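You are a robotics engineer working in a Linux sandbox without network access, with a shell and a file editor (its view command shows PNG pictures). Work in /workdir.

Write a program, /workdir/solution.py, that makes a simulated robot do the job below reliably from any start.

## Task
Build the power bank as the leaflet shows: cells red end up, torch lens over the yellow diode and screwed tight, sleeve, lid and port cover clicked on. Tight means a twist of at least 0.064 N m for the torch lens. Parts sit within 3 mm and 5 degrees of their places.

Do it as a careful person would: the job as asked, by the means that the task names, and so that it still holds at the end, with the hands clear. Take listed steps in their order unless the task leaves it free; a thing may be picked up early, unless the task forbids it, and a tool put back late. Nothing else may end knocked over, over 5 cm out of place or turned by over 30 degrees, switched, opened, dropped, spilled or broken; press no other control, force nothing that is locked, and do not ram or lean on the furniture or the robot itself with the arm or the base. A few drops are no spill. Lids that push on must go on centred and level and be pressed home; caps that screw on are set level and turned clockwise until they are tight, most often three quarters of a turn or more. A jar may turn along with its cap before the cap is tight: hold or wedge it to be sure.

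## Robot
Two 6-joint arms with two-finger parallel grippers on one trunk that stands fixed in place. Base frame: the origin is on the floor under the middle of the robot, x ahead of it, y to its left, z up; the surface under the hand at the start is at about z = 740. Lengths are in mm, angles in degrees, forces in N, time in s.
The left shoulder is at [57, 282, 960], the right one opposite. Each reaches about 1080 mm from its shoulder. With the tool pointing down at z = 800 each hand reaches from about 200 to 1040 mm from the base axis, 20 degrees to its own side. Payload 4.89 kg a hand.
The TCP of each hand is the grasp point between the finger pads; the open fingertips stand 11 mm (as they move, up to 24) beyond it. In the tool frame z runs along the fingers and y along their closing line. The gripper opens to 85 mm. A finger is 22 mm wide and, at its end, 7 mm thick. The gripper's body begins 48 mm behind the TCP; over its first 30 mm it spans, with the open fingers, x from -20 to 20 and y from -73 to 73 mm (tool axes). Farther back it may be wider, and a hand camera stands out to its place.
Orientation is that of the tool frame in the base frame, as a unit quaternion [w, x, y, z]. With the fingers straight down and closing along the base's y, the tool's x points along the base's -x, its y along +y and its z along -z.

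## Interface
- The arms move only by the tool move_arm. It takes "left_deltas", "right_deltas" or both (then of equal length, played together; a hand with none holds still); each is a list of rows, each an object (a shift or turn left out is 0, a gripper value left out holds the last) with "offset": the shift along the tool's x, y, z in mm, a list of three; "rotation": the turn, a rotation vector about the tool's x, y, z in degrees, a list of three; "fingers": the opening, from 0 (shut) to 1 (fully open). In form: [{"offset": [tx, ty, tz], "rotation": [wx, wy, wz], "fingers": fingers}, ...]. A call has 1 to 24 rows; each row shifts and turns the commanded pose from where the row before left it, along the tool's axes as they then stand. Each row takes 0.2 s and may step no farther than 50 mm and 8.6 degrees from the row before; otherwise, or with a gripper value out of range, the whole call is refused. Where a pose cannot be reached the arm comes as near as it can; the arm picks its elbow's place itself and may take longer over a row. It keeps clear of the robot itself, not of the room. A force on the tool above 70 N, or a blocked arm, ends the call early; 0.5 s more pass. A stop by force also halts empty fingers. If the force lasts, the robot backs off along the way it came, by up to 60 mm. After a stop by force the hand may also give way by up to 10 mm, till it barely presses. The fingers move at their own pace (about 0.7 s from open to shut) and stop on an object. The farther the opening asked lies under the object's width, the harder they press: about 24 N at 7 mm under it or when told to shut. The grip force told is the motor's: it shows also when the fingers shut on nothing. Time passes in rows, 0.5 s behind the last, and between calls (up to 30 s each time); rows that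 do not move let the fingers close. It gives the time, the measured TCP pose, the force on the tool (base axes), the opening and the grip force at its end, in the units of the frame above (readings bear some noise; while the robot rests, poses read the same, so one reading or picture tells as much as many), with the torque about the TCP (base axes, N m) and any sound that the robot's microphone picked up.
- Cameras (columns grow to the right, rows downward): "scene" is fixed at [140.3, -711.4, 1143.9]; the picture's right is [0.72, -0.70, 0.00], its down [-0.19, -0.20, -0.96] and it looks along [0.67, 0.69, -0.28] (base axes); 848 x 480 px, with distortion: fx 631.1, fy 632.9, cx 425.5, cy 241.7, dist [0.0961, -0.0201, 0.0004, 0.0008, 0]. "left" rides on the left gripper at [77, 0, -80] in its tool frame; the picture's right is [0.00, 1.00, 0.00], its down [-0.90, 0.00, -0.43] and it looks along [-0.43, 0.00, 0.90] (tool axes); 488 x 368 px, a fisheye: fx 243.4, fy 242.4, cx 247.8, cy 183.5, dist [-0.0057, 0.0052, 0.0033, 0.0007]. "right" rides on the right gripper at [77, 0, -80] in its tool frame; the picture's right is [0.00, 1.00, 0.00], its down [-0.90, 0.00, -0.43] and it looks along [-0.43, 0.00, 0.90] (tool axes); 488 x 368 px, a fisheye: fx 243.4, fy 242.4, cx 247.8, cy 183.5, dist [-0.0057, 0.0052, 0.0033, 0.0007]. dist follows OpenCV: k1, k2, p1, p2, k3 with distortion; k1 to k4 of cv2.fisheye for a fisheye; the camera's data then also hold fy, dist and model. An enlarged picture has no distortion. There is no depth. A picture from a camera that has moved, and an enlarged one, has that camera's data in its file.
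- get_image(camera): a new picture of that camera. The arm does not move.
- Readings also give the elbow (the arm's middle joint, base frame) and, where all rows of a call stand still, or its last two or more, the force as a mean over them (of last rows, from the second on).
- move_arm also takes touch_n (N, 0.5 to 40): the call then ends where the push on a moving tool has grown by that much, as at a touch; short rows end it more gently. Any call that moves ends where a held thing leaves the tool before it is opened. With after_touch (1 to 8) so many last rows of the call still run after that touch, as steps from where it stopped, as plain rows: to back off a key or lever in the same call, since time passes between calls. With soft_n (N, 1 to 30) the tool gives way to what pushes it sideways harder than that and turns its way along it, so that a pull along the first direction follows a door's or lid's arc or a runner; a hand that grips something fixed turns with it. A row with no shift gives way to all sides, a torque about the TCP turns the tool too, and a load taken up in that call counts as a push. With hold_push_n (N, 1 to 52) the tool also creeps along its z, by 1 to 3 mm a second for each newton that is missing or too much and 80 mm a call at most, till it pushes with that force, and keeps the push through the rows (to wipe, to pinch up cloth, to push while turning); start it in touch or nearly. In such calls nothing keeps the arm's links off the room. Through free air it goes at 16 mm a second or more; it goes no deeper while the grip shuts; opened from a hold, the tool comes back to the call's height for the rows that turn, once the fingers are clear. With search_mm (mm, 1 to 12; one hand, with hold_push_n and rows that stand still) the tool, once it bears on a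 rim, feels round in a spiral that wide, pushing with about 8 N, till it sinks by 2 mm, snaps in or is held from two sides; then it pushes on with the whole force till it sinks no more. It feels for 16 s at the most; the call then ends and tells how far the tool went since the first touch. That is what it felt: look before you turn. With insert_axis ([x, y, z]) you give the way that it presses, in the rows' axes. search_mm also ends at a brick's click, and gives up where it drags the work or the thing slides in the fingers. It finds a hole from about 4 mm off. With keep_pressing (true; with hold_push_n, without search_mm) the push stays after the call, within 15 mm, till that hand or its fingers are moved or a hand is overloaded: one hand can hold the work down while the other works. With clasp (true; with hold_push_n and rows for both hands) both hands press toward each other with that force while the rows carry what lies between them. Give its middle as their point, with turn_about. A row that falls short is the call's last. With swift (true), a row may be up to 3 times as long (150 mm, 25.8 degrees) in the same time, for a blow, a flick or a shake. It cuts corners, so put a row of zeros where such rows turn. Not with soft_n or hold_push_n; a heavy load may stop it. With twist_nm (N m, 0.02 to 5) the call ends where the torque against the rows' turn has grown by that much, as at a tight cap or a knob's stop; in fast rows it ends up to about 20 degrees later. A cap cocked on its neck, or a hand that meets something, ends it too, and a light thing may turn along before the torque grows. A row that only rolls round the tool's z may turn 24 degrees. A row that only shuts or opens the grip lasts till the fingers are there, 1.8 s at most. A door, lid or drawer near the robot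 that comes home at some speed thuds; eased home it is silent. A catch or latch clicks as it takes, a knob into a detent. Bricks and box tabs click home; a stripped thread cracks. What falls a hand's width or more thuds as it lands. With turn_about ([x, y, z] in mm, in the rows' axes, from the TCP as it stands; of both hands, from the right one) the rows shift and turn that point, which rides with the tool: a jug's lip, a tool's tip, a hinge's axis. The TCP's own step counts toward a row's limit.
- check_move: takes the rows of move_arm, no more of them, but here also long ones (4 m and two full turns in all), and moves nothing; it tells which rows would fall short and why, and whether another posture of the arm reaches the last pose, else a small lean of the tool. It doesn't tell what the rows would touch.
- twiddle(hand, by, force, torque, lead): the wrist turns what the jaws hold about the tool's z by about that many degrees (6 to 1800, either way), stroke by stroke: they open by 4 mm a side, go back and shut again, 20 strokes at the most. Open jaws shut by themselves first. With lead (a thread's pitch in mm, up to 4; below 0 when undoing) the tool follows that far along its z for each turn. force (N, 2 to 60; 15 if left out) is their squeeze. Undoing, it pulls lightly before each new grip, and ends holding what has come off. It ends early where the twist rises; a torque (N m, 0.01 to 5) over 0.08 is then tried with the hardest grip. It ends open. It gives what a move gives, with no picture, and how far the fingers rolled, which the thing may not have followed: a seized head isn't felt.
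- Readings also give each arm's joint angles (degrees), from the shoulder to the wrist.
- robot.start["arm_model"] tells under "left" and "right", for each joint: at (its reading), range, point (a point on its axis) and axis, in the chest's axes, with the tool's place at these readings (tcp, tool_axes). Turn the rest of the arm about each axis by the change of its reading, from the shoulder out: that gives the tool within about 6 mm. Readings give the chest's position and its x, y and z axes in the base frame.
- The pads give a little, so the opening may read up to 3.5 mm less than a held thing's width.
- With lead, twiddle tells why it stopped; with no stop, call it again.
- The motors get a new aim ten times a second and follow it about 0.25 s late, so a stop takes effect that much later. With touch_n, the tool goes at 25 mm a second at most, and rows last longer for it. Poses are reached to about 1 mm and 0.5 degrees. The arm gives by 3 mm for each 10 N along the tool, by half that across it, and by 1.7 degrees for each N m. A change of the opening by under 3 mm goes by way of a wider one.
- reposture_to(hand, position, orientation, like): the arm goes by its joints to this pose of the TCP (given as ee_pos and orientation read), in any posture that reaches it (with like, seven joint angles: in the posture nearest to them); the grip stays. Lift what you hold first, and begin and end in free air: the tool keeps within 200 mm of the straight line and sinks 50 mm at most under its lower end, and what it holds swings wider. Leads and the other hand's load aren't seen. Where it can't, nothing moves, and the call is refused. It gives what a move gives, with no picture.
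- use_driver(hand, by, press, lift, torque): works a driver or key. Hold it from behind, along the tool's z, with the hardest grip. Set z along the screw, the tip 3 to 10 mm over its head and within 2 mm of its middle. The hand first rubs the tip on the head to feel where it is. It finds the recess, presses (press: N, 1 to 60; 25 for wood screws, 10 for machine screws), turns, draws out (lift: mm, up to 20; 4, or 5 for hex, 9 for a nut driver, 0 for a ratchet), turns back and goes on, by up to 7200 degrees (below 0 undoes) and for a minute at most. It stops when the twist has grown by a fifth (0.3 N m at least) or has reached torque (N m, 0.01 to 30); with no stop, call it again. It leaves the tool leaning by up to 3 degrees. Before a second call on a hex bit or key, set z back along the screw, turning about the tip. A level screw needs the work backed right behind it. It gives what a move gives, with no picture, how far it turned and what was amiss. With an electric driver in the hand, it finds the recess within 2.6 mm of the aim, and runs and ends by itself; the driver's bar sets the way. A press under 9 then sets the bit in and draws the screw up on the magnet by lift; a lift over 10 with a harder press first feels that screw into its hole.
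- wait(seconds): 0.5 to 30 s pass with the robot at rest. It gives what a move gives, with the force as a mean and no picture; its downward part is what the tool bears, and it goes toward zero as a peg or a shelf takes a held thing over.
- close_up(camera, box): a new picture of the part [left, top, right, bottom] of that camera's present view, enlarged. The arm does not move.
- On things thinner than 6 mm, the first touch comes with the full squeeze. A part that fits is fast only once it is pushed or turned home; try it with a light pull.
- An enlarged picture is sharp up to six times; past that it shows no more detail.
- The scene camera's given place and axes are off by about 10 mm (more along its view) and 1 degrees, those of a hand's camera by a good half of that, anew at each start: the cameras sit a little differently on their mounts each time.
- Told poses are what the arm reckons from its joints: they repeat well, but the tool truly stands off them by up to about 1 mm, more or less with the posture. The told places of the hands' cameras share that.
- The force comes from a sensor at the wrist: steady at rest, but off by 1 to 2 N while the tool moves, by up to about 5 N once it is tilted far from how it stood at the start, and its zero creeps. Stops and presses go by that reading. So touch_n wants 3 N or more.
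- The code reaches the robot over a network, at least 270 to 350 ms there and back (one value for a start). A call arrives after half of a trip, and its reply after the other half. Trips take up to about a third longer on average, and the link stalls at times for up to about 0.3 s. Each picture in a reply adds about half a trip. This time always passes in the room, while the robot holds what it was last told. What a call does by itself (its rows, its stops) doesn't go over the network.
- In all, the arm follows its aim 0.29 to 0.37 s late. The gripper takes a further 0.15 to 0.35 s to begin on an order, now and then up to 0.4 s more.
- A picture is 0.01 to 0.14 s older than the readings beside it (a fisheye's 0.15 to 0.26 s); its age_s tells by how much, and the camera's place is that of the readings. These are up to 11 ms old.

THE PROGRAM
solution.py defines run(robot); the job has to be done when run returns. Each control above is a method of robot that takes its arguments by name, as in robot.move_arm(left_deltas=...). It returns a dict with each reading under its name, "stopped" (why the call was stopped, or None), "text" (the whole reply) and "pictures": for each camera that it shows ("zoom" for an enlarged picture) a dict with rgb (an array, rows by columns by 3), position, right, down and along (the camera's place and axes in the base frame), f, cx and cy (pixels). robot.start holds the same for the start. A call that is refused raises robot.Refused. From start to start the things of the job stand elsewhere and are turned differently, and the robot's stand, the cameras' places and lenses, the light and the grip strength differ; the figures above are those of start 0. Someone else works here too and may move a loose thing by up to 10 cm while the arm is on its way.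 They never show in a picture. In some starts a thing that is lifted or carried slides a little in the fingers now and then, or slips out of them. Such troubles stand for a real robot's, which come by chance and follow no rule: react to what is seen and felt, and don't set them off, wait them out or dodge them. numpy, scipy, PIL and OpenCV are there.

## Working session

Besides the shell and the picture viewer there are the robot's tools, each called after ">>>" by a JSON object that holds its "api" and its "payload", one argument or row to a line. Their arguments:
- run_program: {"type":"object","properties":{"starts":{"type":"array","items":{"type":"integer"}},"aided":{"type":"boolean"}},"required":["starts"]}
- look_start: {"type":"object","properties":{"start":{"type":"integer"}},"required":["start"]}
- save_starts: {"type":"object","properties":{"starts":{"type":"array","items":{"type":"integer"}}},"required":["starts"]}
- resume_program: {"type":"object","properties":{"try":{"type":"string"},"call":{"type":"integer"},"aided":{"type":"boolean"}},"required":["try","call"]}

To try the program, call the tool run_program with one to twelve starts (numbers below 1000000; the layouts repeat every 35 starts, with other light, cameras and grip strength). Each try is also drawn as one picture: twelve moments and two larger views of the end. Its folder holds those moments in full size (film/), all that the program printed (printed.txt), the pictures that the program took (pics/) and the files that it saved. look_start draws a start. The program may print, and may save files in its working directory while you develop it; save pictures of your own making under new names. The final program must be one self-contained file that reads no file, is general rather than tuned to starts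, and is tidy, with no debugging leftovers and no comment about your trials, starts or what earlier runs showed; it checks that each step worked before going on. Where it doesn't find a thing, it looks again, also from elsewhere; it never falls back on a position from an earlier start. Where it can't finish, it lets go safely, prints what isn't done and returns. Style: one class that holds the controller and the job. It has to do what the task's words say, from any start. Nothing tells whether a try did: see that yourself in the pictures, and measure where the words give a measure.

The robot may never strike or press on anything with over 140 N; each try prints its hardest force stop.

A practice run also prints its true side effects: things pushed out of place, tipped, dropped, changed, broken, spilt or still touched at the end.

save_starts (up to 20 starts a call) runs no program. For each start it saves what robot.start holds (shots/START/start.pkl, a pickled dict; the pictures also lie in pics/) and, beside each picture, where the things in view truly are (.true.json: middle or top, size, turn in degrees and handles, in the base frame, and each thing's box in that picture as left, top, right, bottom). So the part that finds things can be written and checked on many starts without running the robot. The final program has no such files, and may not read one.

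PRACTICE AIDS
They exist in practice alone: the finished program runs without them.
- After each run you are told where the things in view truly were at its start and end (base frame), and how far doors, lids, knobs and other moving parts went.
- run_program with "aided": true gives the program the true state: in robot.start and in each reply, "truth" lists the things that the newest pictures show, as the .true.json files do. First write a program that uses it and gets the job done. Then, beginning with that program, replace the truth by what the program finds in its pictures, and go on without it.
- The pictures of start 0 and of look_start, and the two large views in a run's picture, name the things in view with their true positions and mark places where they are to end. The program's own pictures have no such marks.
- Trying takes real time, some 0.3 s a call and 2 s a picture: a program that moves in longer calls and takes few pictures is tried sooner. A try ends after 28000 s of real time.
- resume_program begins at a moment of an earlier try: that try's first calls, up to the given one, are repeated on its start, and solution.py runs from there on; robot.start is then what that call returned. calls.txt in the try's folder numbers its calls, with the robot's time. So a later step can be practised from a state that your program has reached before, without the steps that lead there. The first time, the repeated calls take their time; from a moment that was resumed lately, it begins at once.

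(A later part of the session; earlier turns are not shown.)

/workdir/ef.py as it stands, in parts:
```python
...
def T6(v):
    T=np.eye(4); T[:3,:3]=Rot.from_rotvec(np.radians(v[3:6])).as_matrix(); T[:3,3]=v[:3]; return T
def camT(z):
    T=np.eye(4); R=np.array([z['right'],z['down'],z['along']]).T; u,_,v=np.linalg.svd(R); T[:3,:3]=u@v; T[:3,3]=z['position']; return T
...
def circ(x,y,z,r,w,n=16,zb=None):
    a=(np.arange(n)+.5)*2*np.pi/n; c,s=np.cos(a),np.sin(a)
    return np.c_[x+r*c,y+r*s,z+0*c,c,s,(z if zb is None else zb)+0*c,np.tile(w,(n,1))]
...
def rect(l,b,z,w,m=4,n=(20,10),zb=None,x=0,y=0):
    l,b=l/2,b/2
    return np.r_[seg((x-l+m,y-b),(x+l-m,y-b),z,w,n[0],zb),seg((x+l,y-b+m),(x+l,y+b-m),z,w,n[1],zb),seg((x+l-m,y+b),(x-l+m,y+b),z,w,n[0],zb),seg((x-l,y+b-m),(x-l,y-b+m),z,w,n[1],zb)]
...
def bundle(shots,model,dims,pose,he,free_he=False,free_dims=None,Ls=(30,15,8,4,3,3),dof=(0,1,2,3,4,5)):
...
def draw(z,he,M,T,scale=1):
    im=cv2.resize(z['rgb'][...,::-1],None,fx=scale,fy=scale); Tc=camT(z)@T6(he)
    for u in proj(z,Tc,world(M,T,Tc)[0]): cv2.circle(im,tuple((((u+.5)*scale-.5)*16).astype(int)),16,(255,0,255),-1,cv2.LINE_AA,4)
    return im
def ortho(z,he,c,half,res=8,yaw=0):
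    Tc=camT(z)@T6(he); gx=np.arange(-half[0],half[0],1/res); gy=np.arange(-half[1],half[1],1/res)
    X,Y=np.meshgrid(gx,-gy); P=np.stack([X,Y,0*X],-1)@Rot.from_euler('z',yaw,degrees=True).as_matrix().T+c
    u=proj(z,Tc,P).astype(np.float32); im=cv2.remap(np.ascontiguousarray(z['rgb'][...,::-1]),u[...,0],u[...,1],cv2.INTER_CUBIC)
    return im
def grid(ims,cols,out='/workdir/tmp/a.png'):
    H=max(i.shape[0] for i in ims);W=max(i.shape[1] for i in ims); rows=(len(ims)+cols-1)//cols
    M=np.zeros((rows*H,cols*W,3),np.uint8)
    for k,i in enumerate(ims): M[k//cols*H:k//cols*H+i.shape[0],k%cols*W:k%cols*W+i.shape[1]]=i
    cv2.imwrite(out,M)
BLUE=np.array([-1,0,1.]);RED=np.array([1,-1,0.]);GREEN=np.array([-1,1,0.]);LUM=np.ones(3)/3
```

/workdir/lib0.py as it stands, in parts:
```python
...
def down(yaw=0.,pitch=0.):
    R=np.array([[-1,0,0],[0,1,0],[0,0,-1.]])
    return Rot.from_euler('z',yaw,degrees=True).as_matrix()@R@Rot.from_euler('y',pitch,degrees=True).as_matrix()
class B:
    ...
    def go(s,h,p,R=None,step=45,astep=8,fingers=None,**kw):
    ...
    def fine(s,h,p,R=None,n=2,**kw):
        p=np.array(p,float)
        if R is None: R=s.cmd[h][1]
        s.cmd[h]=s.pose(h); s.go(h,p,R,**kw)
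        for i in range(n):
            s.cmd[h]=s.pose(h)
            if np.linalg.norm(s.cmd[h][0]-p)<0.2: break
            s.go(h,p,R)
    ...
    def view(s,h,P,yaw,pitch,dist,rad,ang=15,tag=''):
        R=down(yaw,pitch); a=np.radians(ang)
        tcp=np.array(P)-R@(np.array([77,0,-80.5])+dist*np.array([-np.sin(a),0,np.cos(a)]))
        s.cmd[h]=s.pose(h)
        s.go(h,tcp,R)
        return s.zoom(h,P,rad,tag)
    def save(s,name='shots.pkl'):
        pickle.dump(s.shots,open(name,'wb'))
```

View /workdir/tmp/a.png

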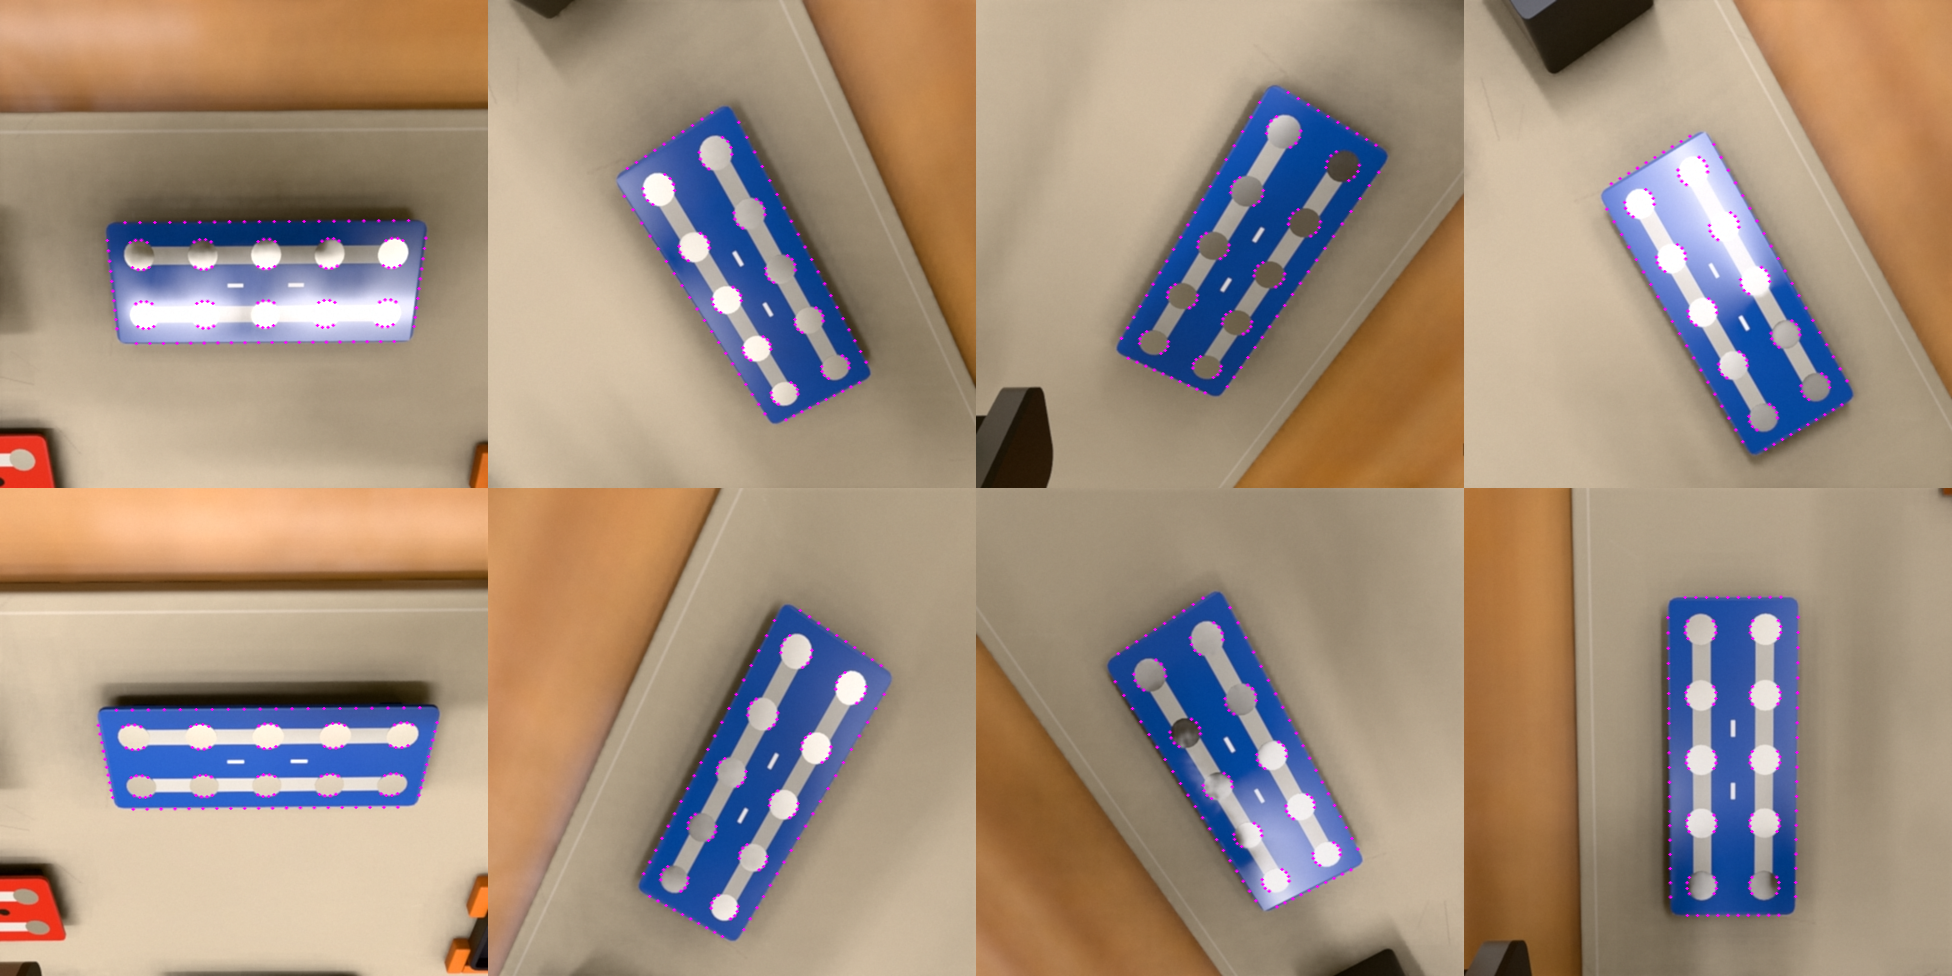

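```bash
cd /workdir; cat > m2.py <<'E'
from ef import *
np.set_printoptions(suppress=True,linewidth=200)
S=pickle.load(open('runs/005_start0/shots.pkl','rb'))
he=np.array([-7.58,-1.75,-2.42,0.59,0.1,0.3])
G=lambda t:[z for z in S if z['tag']==t]
ims=[]
def show(t,m,d,pose,k=(0,1,2)):
    for i in k: ims.append(draw(G(t)[i],he,m(**d),T6(pose)))
def holes(p,z,r,w): return np.concatenate([circ(i*p,j*p/2,z,r,w) for i in range(-2,3) for j in(-1,1)])
def plus(l,b,p,r,hx,hr,pz):
    h=holes(p,pz,r,-RED); h=h[abs(h[:,4])>.6]
    return np.r_[rect(l,b,0,RED),h,circ(hx,0,0,hr,-RED),circ(-hx,0,0,hr,-RED)]
d=dict(l=107,b=43,p=21.5,r=5,hx=32,hr=2.5,pz=0.2)
pose,_,d=bundle(G('plus'),plus,d,[842.7,-339.7,759,0,0,-90],he,Ls=(6,6,4,3,3))
def deep(l,b,p,r,h): return np.r_[rect(l,b,0,-LUM,zb=-h),holes(p,0,r,-LUM)]
d=dict(l=110,b=46,p=21.5,r=9.5,h=30)
pose,_,d=bundle(G('deep'),deep,d,[755.7,-355.7,779,0,0,-87],he,Ls=(6,6,4,3,3)); show('deep',deep,d,pose,(0,1))
def shallow(l,b,p,r): return np.r_[rect(l,b,0,np.array([0,0,1.])),holes(p,0,r,-LUM)]
d=dict(l=110,b=46,p=21.5,r=5)
pose,_,d=bundle(G('shallow'),shallow,d,[634.7,-77,753,0,0,63],he,Ls=(12,8,6,4,3,3)); show('shallow',shallow,d,pose,(0,1))
def board(l,b,hx,hr,dx,dr,dz): return np.r_[rect(l,b,0,GREEN,m=2),circ(hx,0,0,hr,-LUM),circ(-hx,0,0,hr,-LUM),circ(dx,0,dz,dr,-BLUE,zb=0)]
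d=dict(l=98,b=36,hx=32,hr=2.5,dx=42,dr=6,dz=3)
pose,_,d=bundle(G('board'),board,d,[925.7,-199.7,758.5,0,0,-90],he,Ls=(6,6,4,3,3)); show('board',board,d,pose,(0,2))
def lens(r): return circ(0,0,0,r,LUM,32)
pose,_,d=bundle(G('lens'),lens,dict(r=8.5),[925.7,-290,762,0,0,0],he,Ls=(30,20,10,6,4),dof=(0,1,2)); show('lens',lens,d,pose,(0,1))
def cover(l,b,t): return rect(l,b,0,RED,zb=-t,m=4,n=(10,8))
pose,_,d=bundle(G('cover'),cover,dict(l=30,b=20,t=2.5),[934,-368,751,0,0,15],he,Ls=(50,30,10,6,4),dof=(0,1,2,5)); show('cover',cover,d,pose,(1,2))
def jig(l,b,t):
    m=rect(l,b,0,RED,zb=-t,m=1,n=(60,30)); return m[(abs(m[:,0])>l/2-20)&(abs(m[:,1])>b/2-20)]
pose,_,d=bundle(G('tray'),jig,dict(l=130,b=66,t=5),[855,-40,754,0,0,-90],he,Ls=(30,20,10,6,4),dof=(0,1,2,5)); show('tray',jig,d,pose,(0,2))
grid(ims,4)
E
python3 m2.py
```

```text
pose [ 842.58 -339.86  758.93    0.07   -0.16  -89.86] he [-7.58 -1.75 -2.42  0.59  0.1   0.3 ] {'l': 106.58, 'b': 42.85, 'p': 21.39, 'r': 5.04, 'hx': 31.28, 'hr': 2.2, 'pz': 0.46} med 0.18 n 516
pose [ 755.74 -355.81  778.84    0.71   -0.74  -86.88] he [-7.58 -1.75 -2.42  0.59  0.1   0.3 ] {'l': 109.62, 'b': 44.75, 'p': 21.48, 'r': 9.49, 'h': 29.71} med 0.39 n 653
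pose [634.29 -76.51 752.33  -0.13  -0.1   62.65] he [-7.58 -1.75 -2.42  0.59  0.1   0.3 ] {'l': 109.81, 'b': 45.58, 'p': 21.41, 'r': 5.19} med 0.18 n 660
pose [ 925.21 -199.47  758.6    -0.05   -0.25  -89.93] he [-7.58 -1.75 -2.42  0.59  0.1   0.3 ] {'l': 97.33, 'b': 35.83, 'hx': 31.99, 'hr': 2.38, 'dx': 42.46, 'dr': 5.83, 'dz': 2.86} med 0.39 n 321
pose [ 925.74 -297.11  761.03    0.      0.      0.  ] he [-7.58 -1.75 -2.42  0.59  0.1   0.3 ] {'r': 9.59} med 0.38 n 62
pose [3474.05  380.09  761.2     0.      0.     18.5 ] he [-7.58 -1.75 -2.42  0.59  0.1   0.3 ] {'l': 5321.39, 'b': 8.0, 't': 11.3} med nan n 0
pose [865.03 -44.77 756.17   0.     0.   -89.85] he [-7.58 -1.75 -2.42  0.59  0.1   0.3 ] {'l': 129.99, 'b': 66.04, 't': 6.14} med 0.29 n 216
numpy/_core/fromnumeric.py:3860: RuntimeWarning: Mean of empty slice.
  return _methods._mean(a, axis=axis, dtype=dtype,
numpy/_core/_methods.py:144: RuntimeWarning: invalid value encountered in scalar divide
  ret = ret.dtype.type(ret / rcount)
```

View /workdir/tmp/a.png

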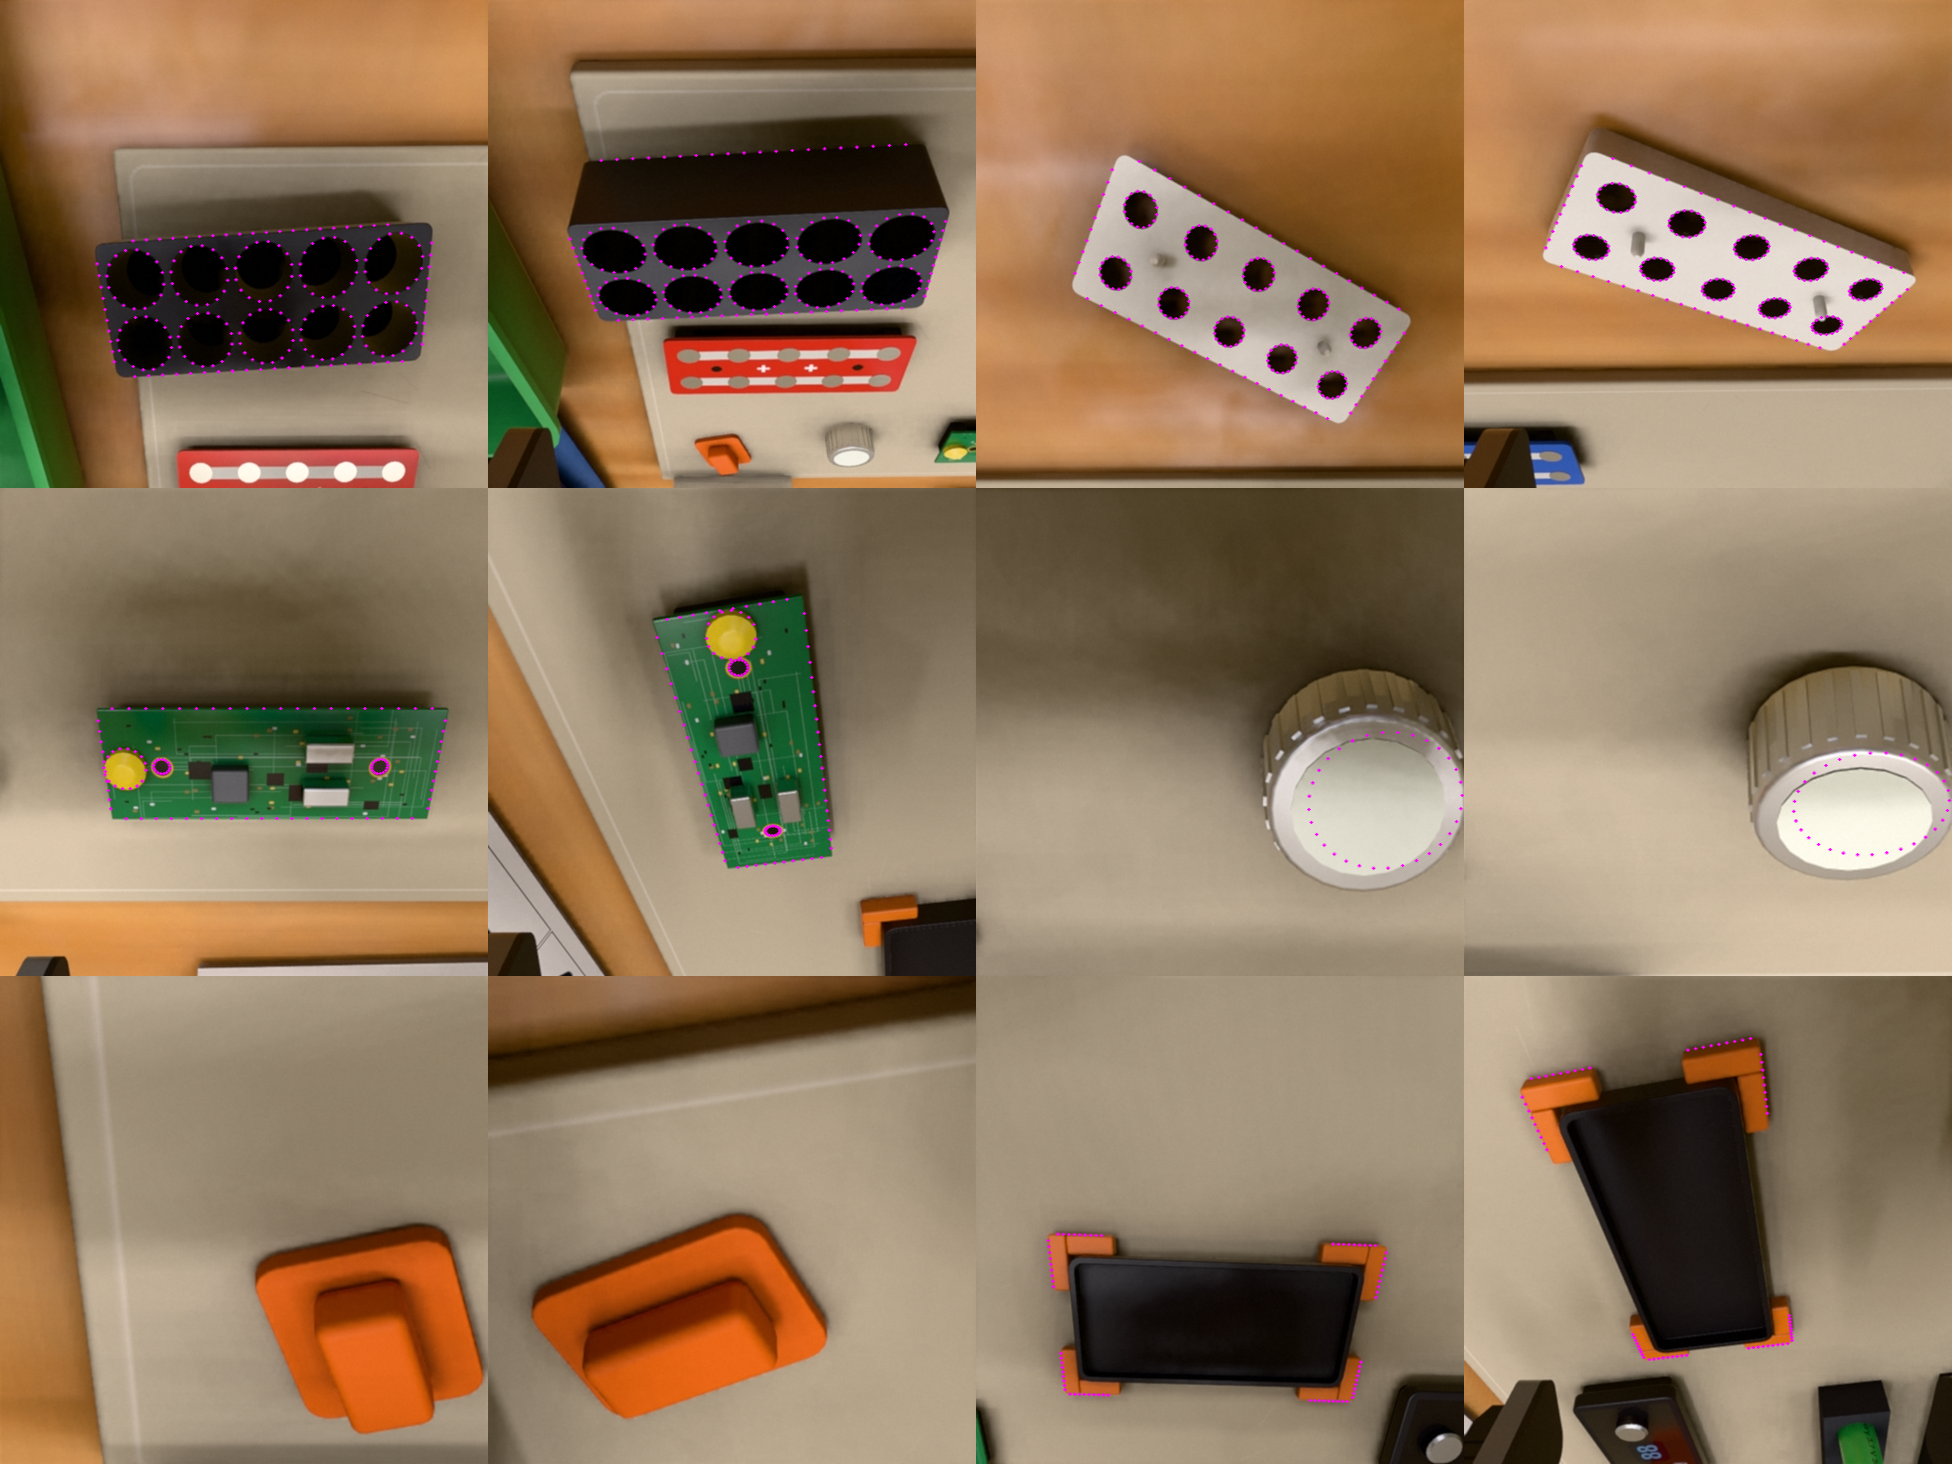

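```bash
cd /workdir; cat > m3.py <<'E'
from ef import *
np.set_printoptions(suppress=True,linewidth=200)
S=pickle.load(open('runs/005_start0/shots.pkl','rb'))
he=np.array([-7.58,-1.75,-2.42,0.59,0.1,0.3])
G=lambda t:[z for z in S if z['tag']==t]
def lens(r): return circ(0,0,0,r,LUM,32)
pose,_,d=bundle(G('lens'),lens,dict(r=9.5),[925.5,-299.8,761.5,0,0,0],he,Ls=(8,6,4,4),dof=(0,1,2))
def tri(obs):
    A=0;b=0
    for z,u,h in obs:
        Tc=camT(z)@T6(h); d=Tc[:3,:3]@[(u[0]-z['cx'])/z['f'],(u[1]-z['cy'])/z['f'],1]; d/=np.linalg.norm(d); M=np.eye(3)-np.outer(d,d); A=A+M; b=b+M@Tc[:3,3]
    return np.linalg.solve(A,b)
c=G('cover'); 
print('cover tab', tri([(c[1],(377,383),he),(c[2],(196,365),he)]))
def sleeve(l,b,w): return np.r_[rect(l,b,0,RED,zb=-74,m=6)]
def cells(r,r2): return np.concatenate([circ(0,y,0,r,RED) for y in(-42,0,42)]+[circ(0,y,0,r2,-RED) for y in(-42,0,42)])
def gr(im,res,step=10):
    im=np.clip(255*(im/255.)**.55,0,255).astype(np.uint8); H,W=im.shape[:2]
    for k in range(-20,21):
        x=W//2+k*step*res; y=H//2+k*step*res
        cv2.line(im,(x,0),(x,8 if k else 20),(0,0,255)); cv2.line(im,(0,y),(8 if k else 20,y),(0,0,255))
    return im
t=G('tray'); l=G('lid')
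ims=[gr(ortho(t[i],he,[865.2,-44.8,759],(75,40),6,-90),6) for i in (0,1)]
ims+=[gr(ortho(l[i],np.zeros(6),[915,95,762],(75,40),6,-90),6) for i in (0,1)]
ims+=[gr(np.hstack([ortho(c[i],he,[925.5,-370,751.5],(25,26),9,15) for i in (0,1)]),9),np.hstack([draw(G('lens')[i],he,lens(**d),T6(pose))[:480,:450] for i in (0,2)])]
ims+=[cv2.resize(z['rgb'][...,::-1],(480,480)) for z in G('cell')[:1]+G('sleeve')[:1]]
grid(ims,2)
E
python3 m3.py
```

```text
pose [ 925.49 -299.53  763.43    0.      0.      0.  ] he [-7.58 -1.75 -2.42  0.59  0.1   0.3 ] {'r': 9.41} med 0.54 n 90
cover tab [ 941.16781737 -369.68923755  755.21395844]
```

View /workdir/tmp/a.png

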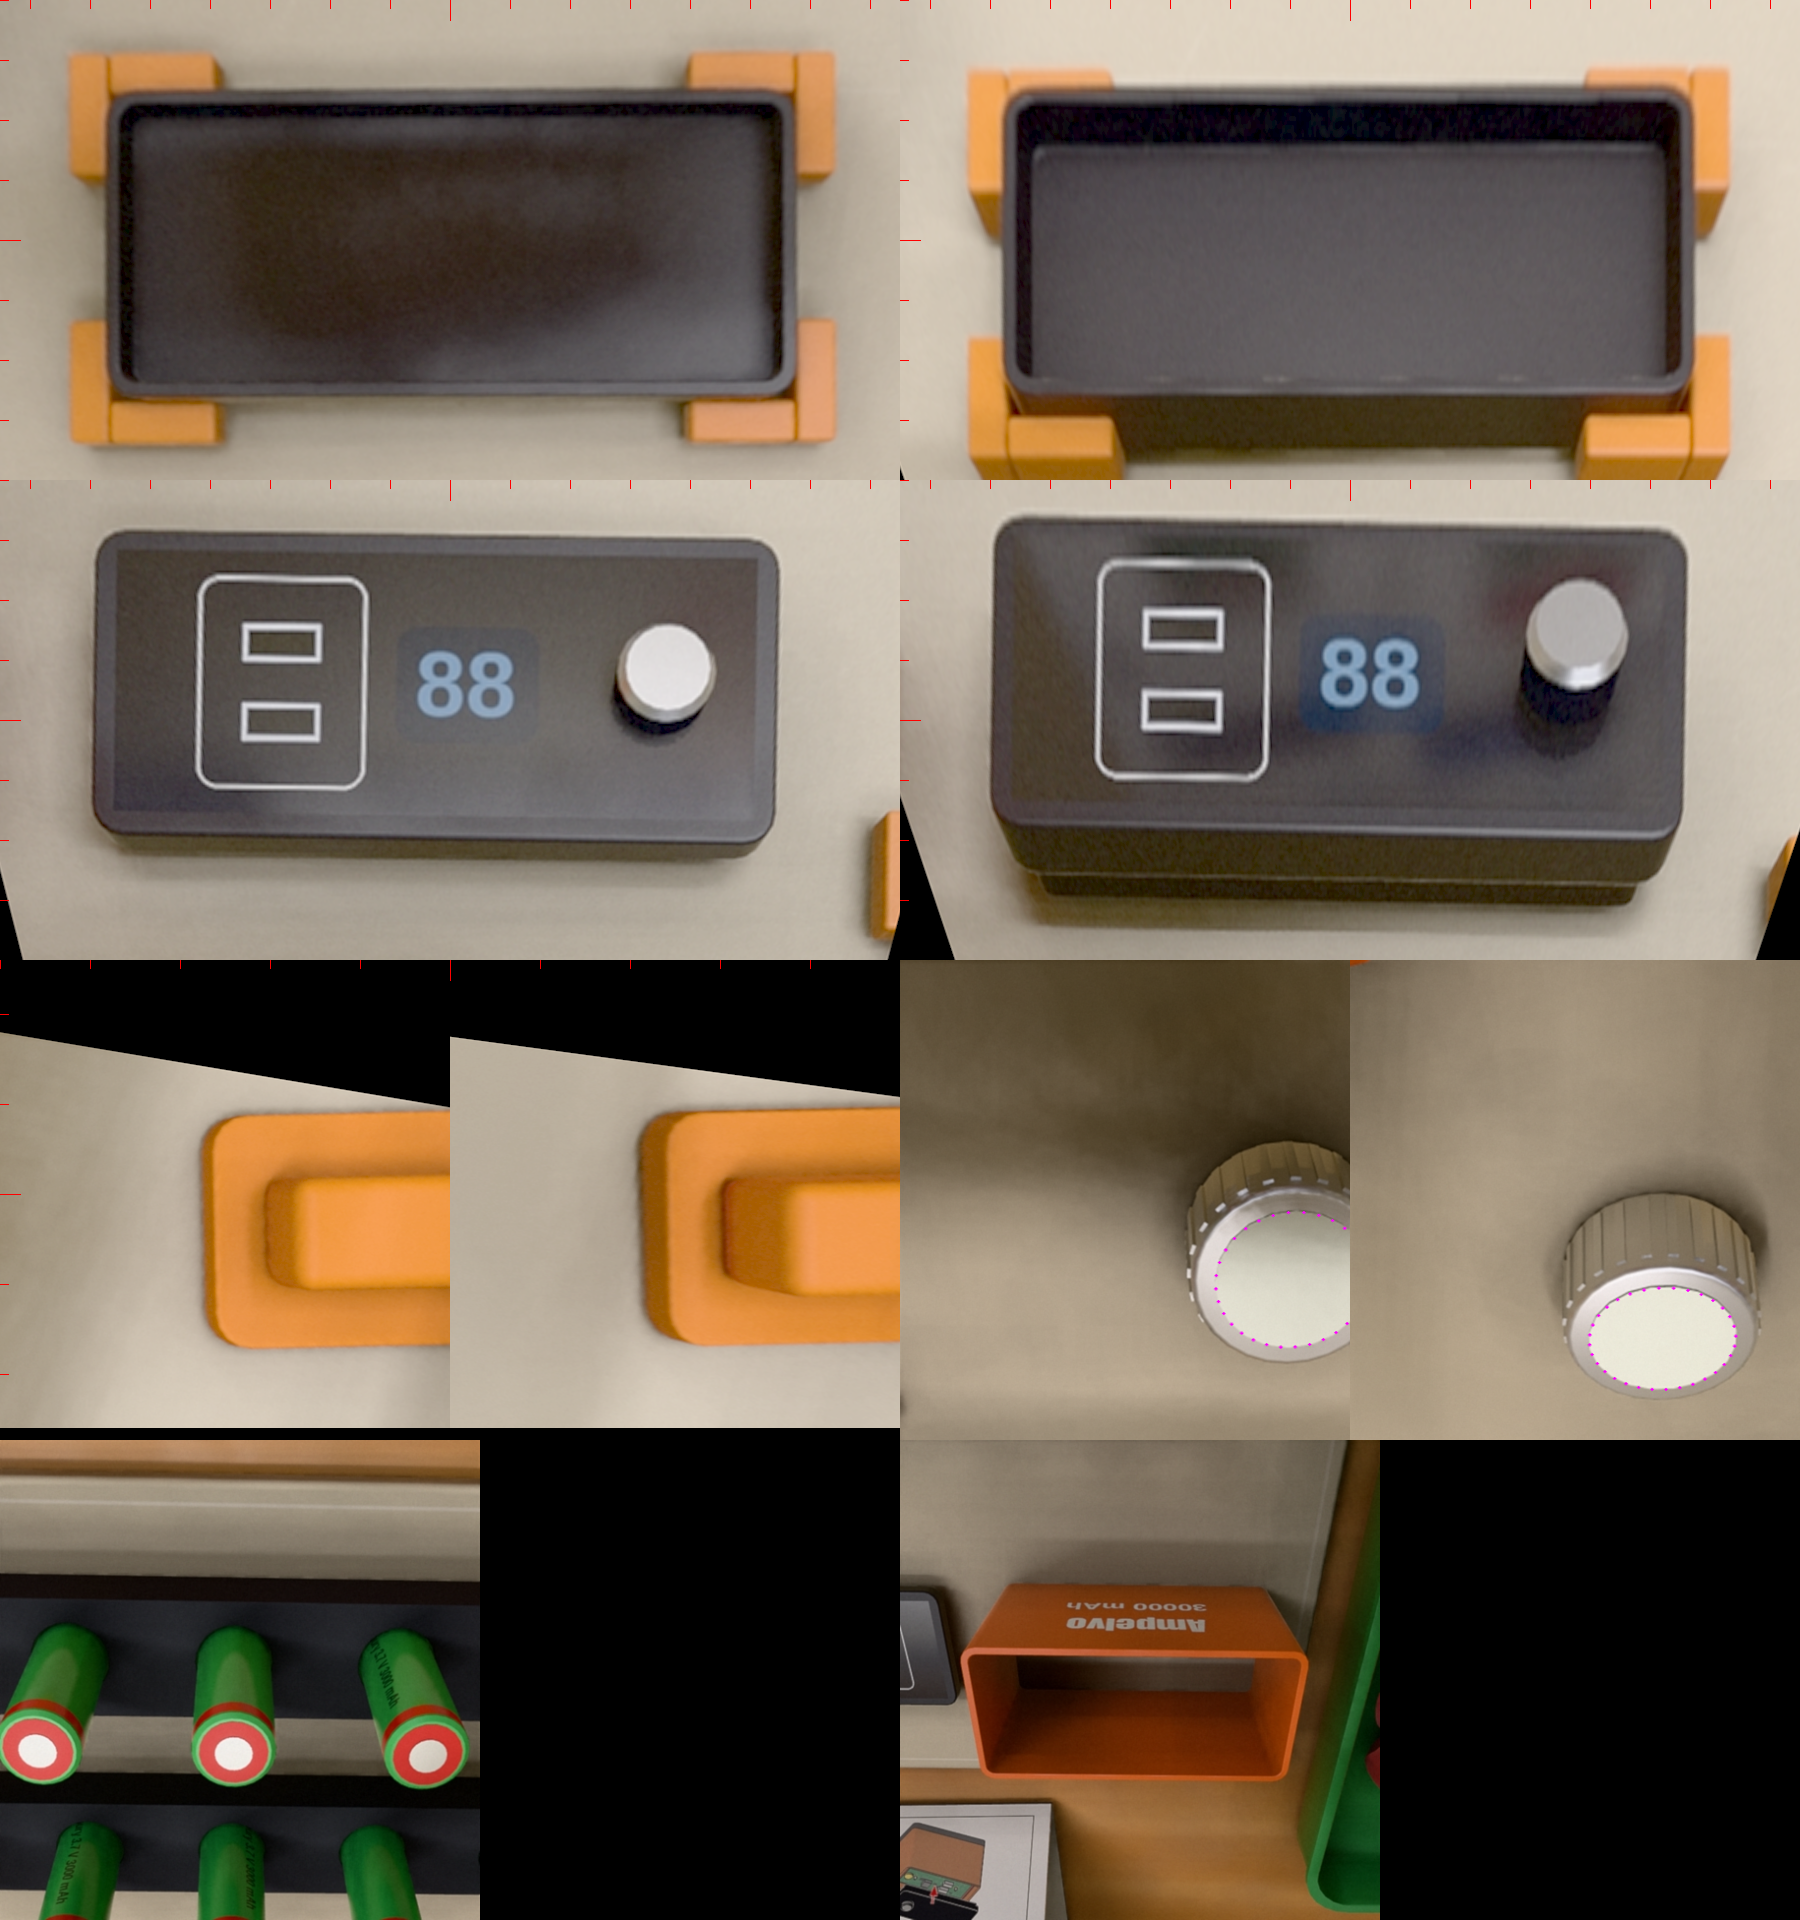

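```bash
cd /workdir; cat lib0.py > solution.py; cat >> solution.py <<'E'
def run(robot):
    b=B(robot); b.K=robot.start['pictures']
    h='right'
    b.go('left',[500,450,1000])
    b.fine(h,[790,-60,800],down(0),n=3)
    for d in ([0.3,0,0],[0,0.3,0],[0,0,0.3],[0,0,0],[1,0,0]):
        b.last=robot.move_arm(right_deltas=[{'offset':d}]); b.show(h)
    b.last=robot.wait(seconds=1); b.show(h)
    def scene(P,rad):
        k=robot.start['pictures']['scene']; v=np.array([k['right'],k['down'],k['along']])@(np.array(P)-k['position'])
        u=k['cx']+k['f']*v[0]/v[2]; w=k['cy']+k['f']*v[1]/v[2]; r=k['f']*rad/v[2]
        z=robot.close_up(camera='scene',box=[int(u-r),int(w-r),int(u+r),int(w+r)])['pictures']['zoom']; z['tag']='scene'; z['tool']=b.pose(h); b.shots.append(z)
    for w in (85,60,46,36,18,0):
        b.fine(h,[790,-60,780],down(0),n=0,fingers=w/85)
        b.last=robot.move_arm(right_deltas=[{'fingers':w/85}]); b.show(h)
        b.last=robot.move_arm(right_deltas=[{'offset':[0,0,1]}]*24,touch_n=3); b.show(h)
        print(b.last['text'].split('\n')[0], b.last['stopped'])
        b.last=robot.wait(seconds=.5); b.show(h)
        if w==0:
            for i in range(4):
                b.last=robot.move_arm(right_deltas=[{'offset':[0,0,1]}]); b.show(h)
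    for yaw,w in ((-44,85),(46,85),(46,46),(46,18)):
        b.fine(h,[700,-150,880],down(yaw),n=1,fingers=w/85)
        b.last=robot.move_arm(right_deltas=[{'fingers':w/85}]); b.show(h)
        scene([700,-150,940],110)
        robot.get_image(camera=h)
    b.fine(h,[700,-150,880],down(0),n=0,fingers=1)
    b.view(h,[940,-370,752],0,-8,170,35,18,'cover')
    b.view(h,[940,-370,752],0,-30,185,35,22,'cover')
    b.view(h,[940,-370,752],80,-25,185,35,22,'cover')
    b.view(h,[940,-370,752],-80,-25,185,35,22,'cover')
    b.view(h,[1000,-330,780],0,-20,330,200,15,'room')
    b.view(h,[1000,-200,780],0,-20,330,200,15,'room')
    b.view(h,[900,-480,780],0,-10,330,200,15,'room')
    b.view(h,[1020,-50,830],0,-35,350,250,15,'room')
    b.view(h,[925,95,765],50,-35,200,75,22,'lid')
    b.view(h,[925,95,765],20,-35,200,75,22,'lid')
    b.go('right',[600,-300,1000],down(0))
    b.view('left',[1020,150,800],0,-20,330,250,15,'room')
    b.view('left',[900,330,800],0,-10,330,250,15,'room')
    b.save()
E
```

```text
(no output)
```

>>> {"api": "run_program", "payload": {
  "starts": [0]
}}

```text
start 0: the program ran to its end; ended at 144 s after 85 calls; force stops 0; side effects: none; picture: runs/006_start0/film.png
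truly, at the start (base frame, mm): minus plate middle [760.0, -200.0, 757.0], turned -90.0 degrees; deep cell holder middle [755.0, -356.0, 763.0], turned -87.0 degrees; battery cell middle [745.0, 255.0, 780.0], turned -90.0 degrees; battery cell middle [745.0, 213.0, 780.0], turned -43.0 degrees; battery cell middle [745.0, 171.0, 780.0], turned 4.0 degrees; battery cell middle [745.0, 129.0, 780.0], turned 51.0 degrees; battery cell middle [745.0, 87.0, 780.0], turned 98.0 degrees; battery cell middle [805.0, 255.0, 780.0], turned 145.0 degrees; battery cell middle [805.0, 213.0, 780.0], turned -168.0 degrees; battery cell middle [805.0, 171.0, 780.0], turned -121.0 degrees; battery cell middle [805.0, 129.0, 780.0], turned -74.0 degrees; battery cell middle [805.0, 87.0, 780.0], turned -27.0 degrees; shallow cell holder middle [634.0, -77.0, 750.0], turned 63.0 degrees; plus plate middle [842.0, -340.0, 757.0], turned -90.0 degrees; circuit board middle [925.0, -200.0, 760.0], turned -90.0 degrees; case sleeve middle [915.0, 240.0, 785.0], turned -90.0 degrees
truly, at the end (base frame, mm): minus plate middle [760.0, -200.0, 757.0], turned -90.0 degrees; deep cell holder middle [755.0, -356.0, 763.0], turned -87.0 degrees; battery cell middle [745.0, 255.0, 780.0], turned -90.0 degrees; battery cell middle [745.0, 213.0, 780.0], turned -43.0 degrees; battery cell middle [745.0, 171.0, 780.0], turned 4.0 degrees; battery cell middle [745.0, 129.0, 780.0], turned 51.0 degrees; battery cell middle [745.0, 87.0, 780.0], turned 98.0 degrees; battery cell middle [805.0, 255.0, 780.0], turned 145.0 degrees; battery cell middle [805.0, 213.0, 780.0], turned -168.0 degrees; battery cell middle [805.0, 171.0, 780.0], turned -121.0 degrees; battery cell middle [805.0, 129.0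, 780.0], turned -74.0 degrees; battery cell middle [805.0, 87.0, 780.0], turned -27.0 degrees; shallow cell holder middle [634.0, -77.0, 750.0], turned 63.0 degrees; plus plate middle [842.0, -340.0, 757.0], turned -90.0 degrees; circuit board middle [925.0, -200.0, 760.0], turned -90.0 degrees; case sleeve middle [915.0, 240.0, 785.0], turned -90.0 degrees
 910.6 -330.  1001. ] at [911.3, -329.7, 1001.6] q [0.175, 0.0, 0.985, 0.0] F [-0.5, -0.4, -1.5] T [0.04, -0.12, -0.03] w 85.1 g 0.1 stop None pics [] {"right joints allow a turn about the tool's z of": [170.0, -170.0]}
zoom room [114, 4, 380, 269] 313.5 245.7 344.5
t117.8 right want [ 910.6 -200.  1001. ] at [910.8, -200.3, 1000.8] q [0.172, 0.0, 0.985, -0.003] F [-0.3, -0.9, -1.3] T [0.11, -0.11, 0.0] w 85.1 g 0.1 stop None pics [] {"right joints allow a turn about the tool's z of": [170.0, -180.0]}
zoom room [116, 6, 381, 271] 317.0 242.1 341.0
t121.7 right want [ 850.3 -480.  1013.2] at [851.1, -479.3, 1011.4] q [0.089, -0.001, 0.996, 0.002] F [-0.3, 0.1, -0.9] T [-0.03, -0.06, -0.02] w 85.1 g 0.1 stop None pics [] {"right joints allow a turn about the tool's z of": [190.0, -160.0]}
zoom room [113, 4, 379, 271] 313.3 248.2 343.2
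t126.2 right want [ 861.1  -50.  1033.2] at [861.6, -50.9, 1033.0] q [0.3, 0.002, 0.954, -0.001] F [-0.3, -0.7, -0.6] T [0.05, -0.08, 0.01] w 85.1 g 0.1 stop None pics [] {"right joints allow a turn about the tool's z of": [160.0, -190.0]}
zoom room [97, 0, 400, 289] 259.2 242.2 321.8
t129.2 right want [887.4  50.2 852.2] at [885.5, 50.0, 852.4] q [0.271, -0.406, 0.863, 0.129] F [-1.0, 0.2, -2.0] T [0.04, -0.2, -0.09] w 85.1 g 0.1 stop None pics [] {"right joints allow a turn about the tool's z of": [200.0, -140.0]}
zoom lid [158, 82, 332, 255] 611.3 252.6 289.6
t131.6 right want [870.   75.  852.2] at [870.4, 74.9, 852.0] q [0.298, -0.165, 0.939, 0.051] F [-0.5, -0.1, -2.2] T [0.02, -0.21, -0.05] w 85.1 g 0.1 stop None pics [] {"right joints allow a turn about the tool's z of": [170.0, -170.0]}
zoom lid [160, 80, 335, 255] 605.7 244.8 292.4
t135.5 right want [ 600. -300. 1000.] at [598.8, -298.8, 999.5] q [0.003, 0.0, 1.0, -0.001] F [-0.8, 0.1, 0.1] T [-0.02, -0.09, -0.03] w 85.1 g 0.0 stop None pics [] {"right joints allow a turn about the tool's z of": [170.0, -170.0]}
t139.9 left want [ 930.6  150.  1021. ] at [930.9, 151.6, 1021.5] q [0.172, -0.002, 0.985, 0.0] F [0.4, 0.5, -0.7] T [-0.08, 0.02, -0.03] w 85.1 g 0.0 stop None pics [] {"left joints allow a turn about the tool's z of": [180.0, -160.0]}
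zoom room [88, 0, 404, 296] 243.9 248.0 313.7
t143.4 left want [ 850.3  330.  1033.2] at [851.6, 328.8, 1031.7] q [0.09, 0.002, 0.996, 0.002] F [0.4, 0.5, -0.4] T [-0.06, 0.03, -0.01] w 85.1 g 0.1 stop None pics [] {"left joints allow a turn about the tool's z of": [170.0, -170.0]}
zoom room [89, 0, 406, 295] 242.7 244.5 313.9
```

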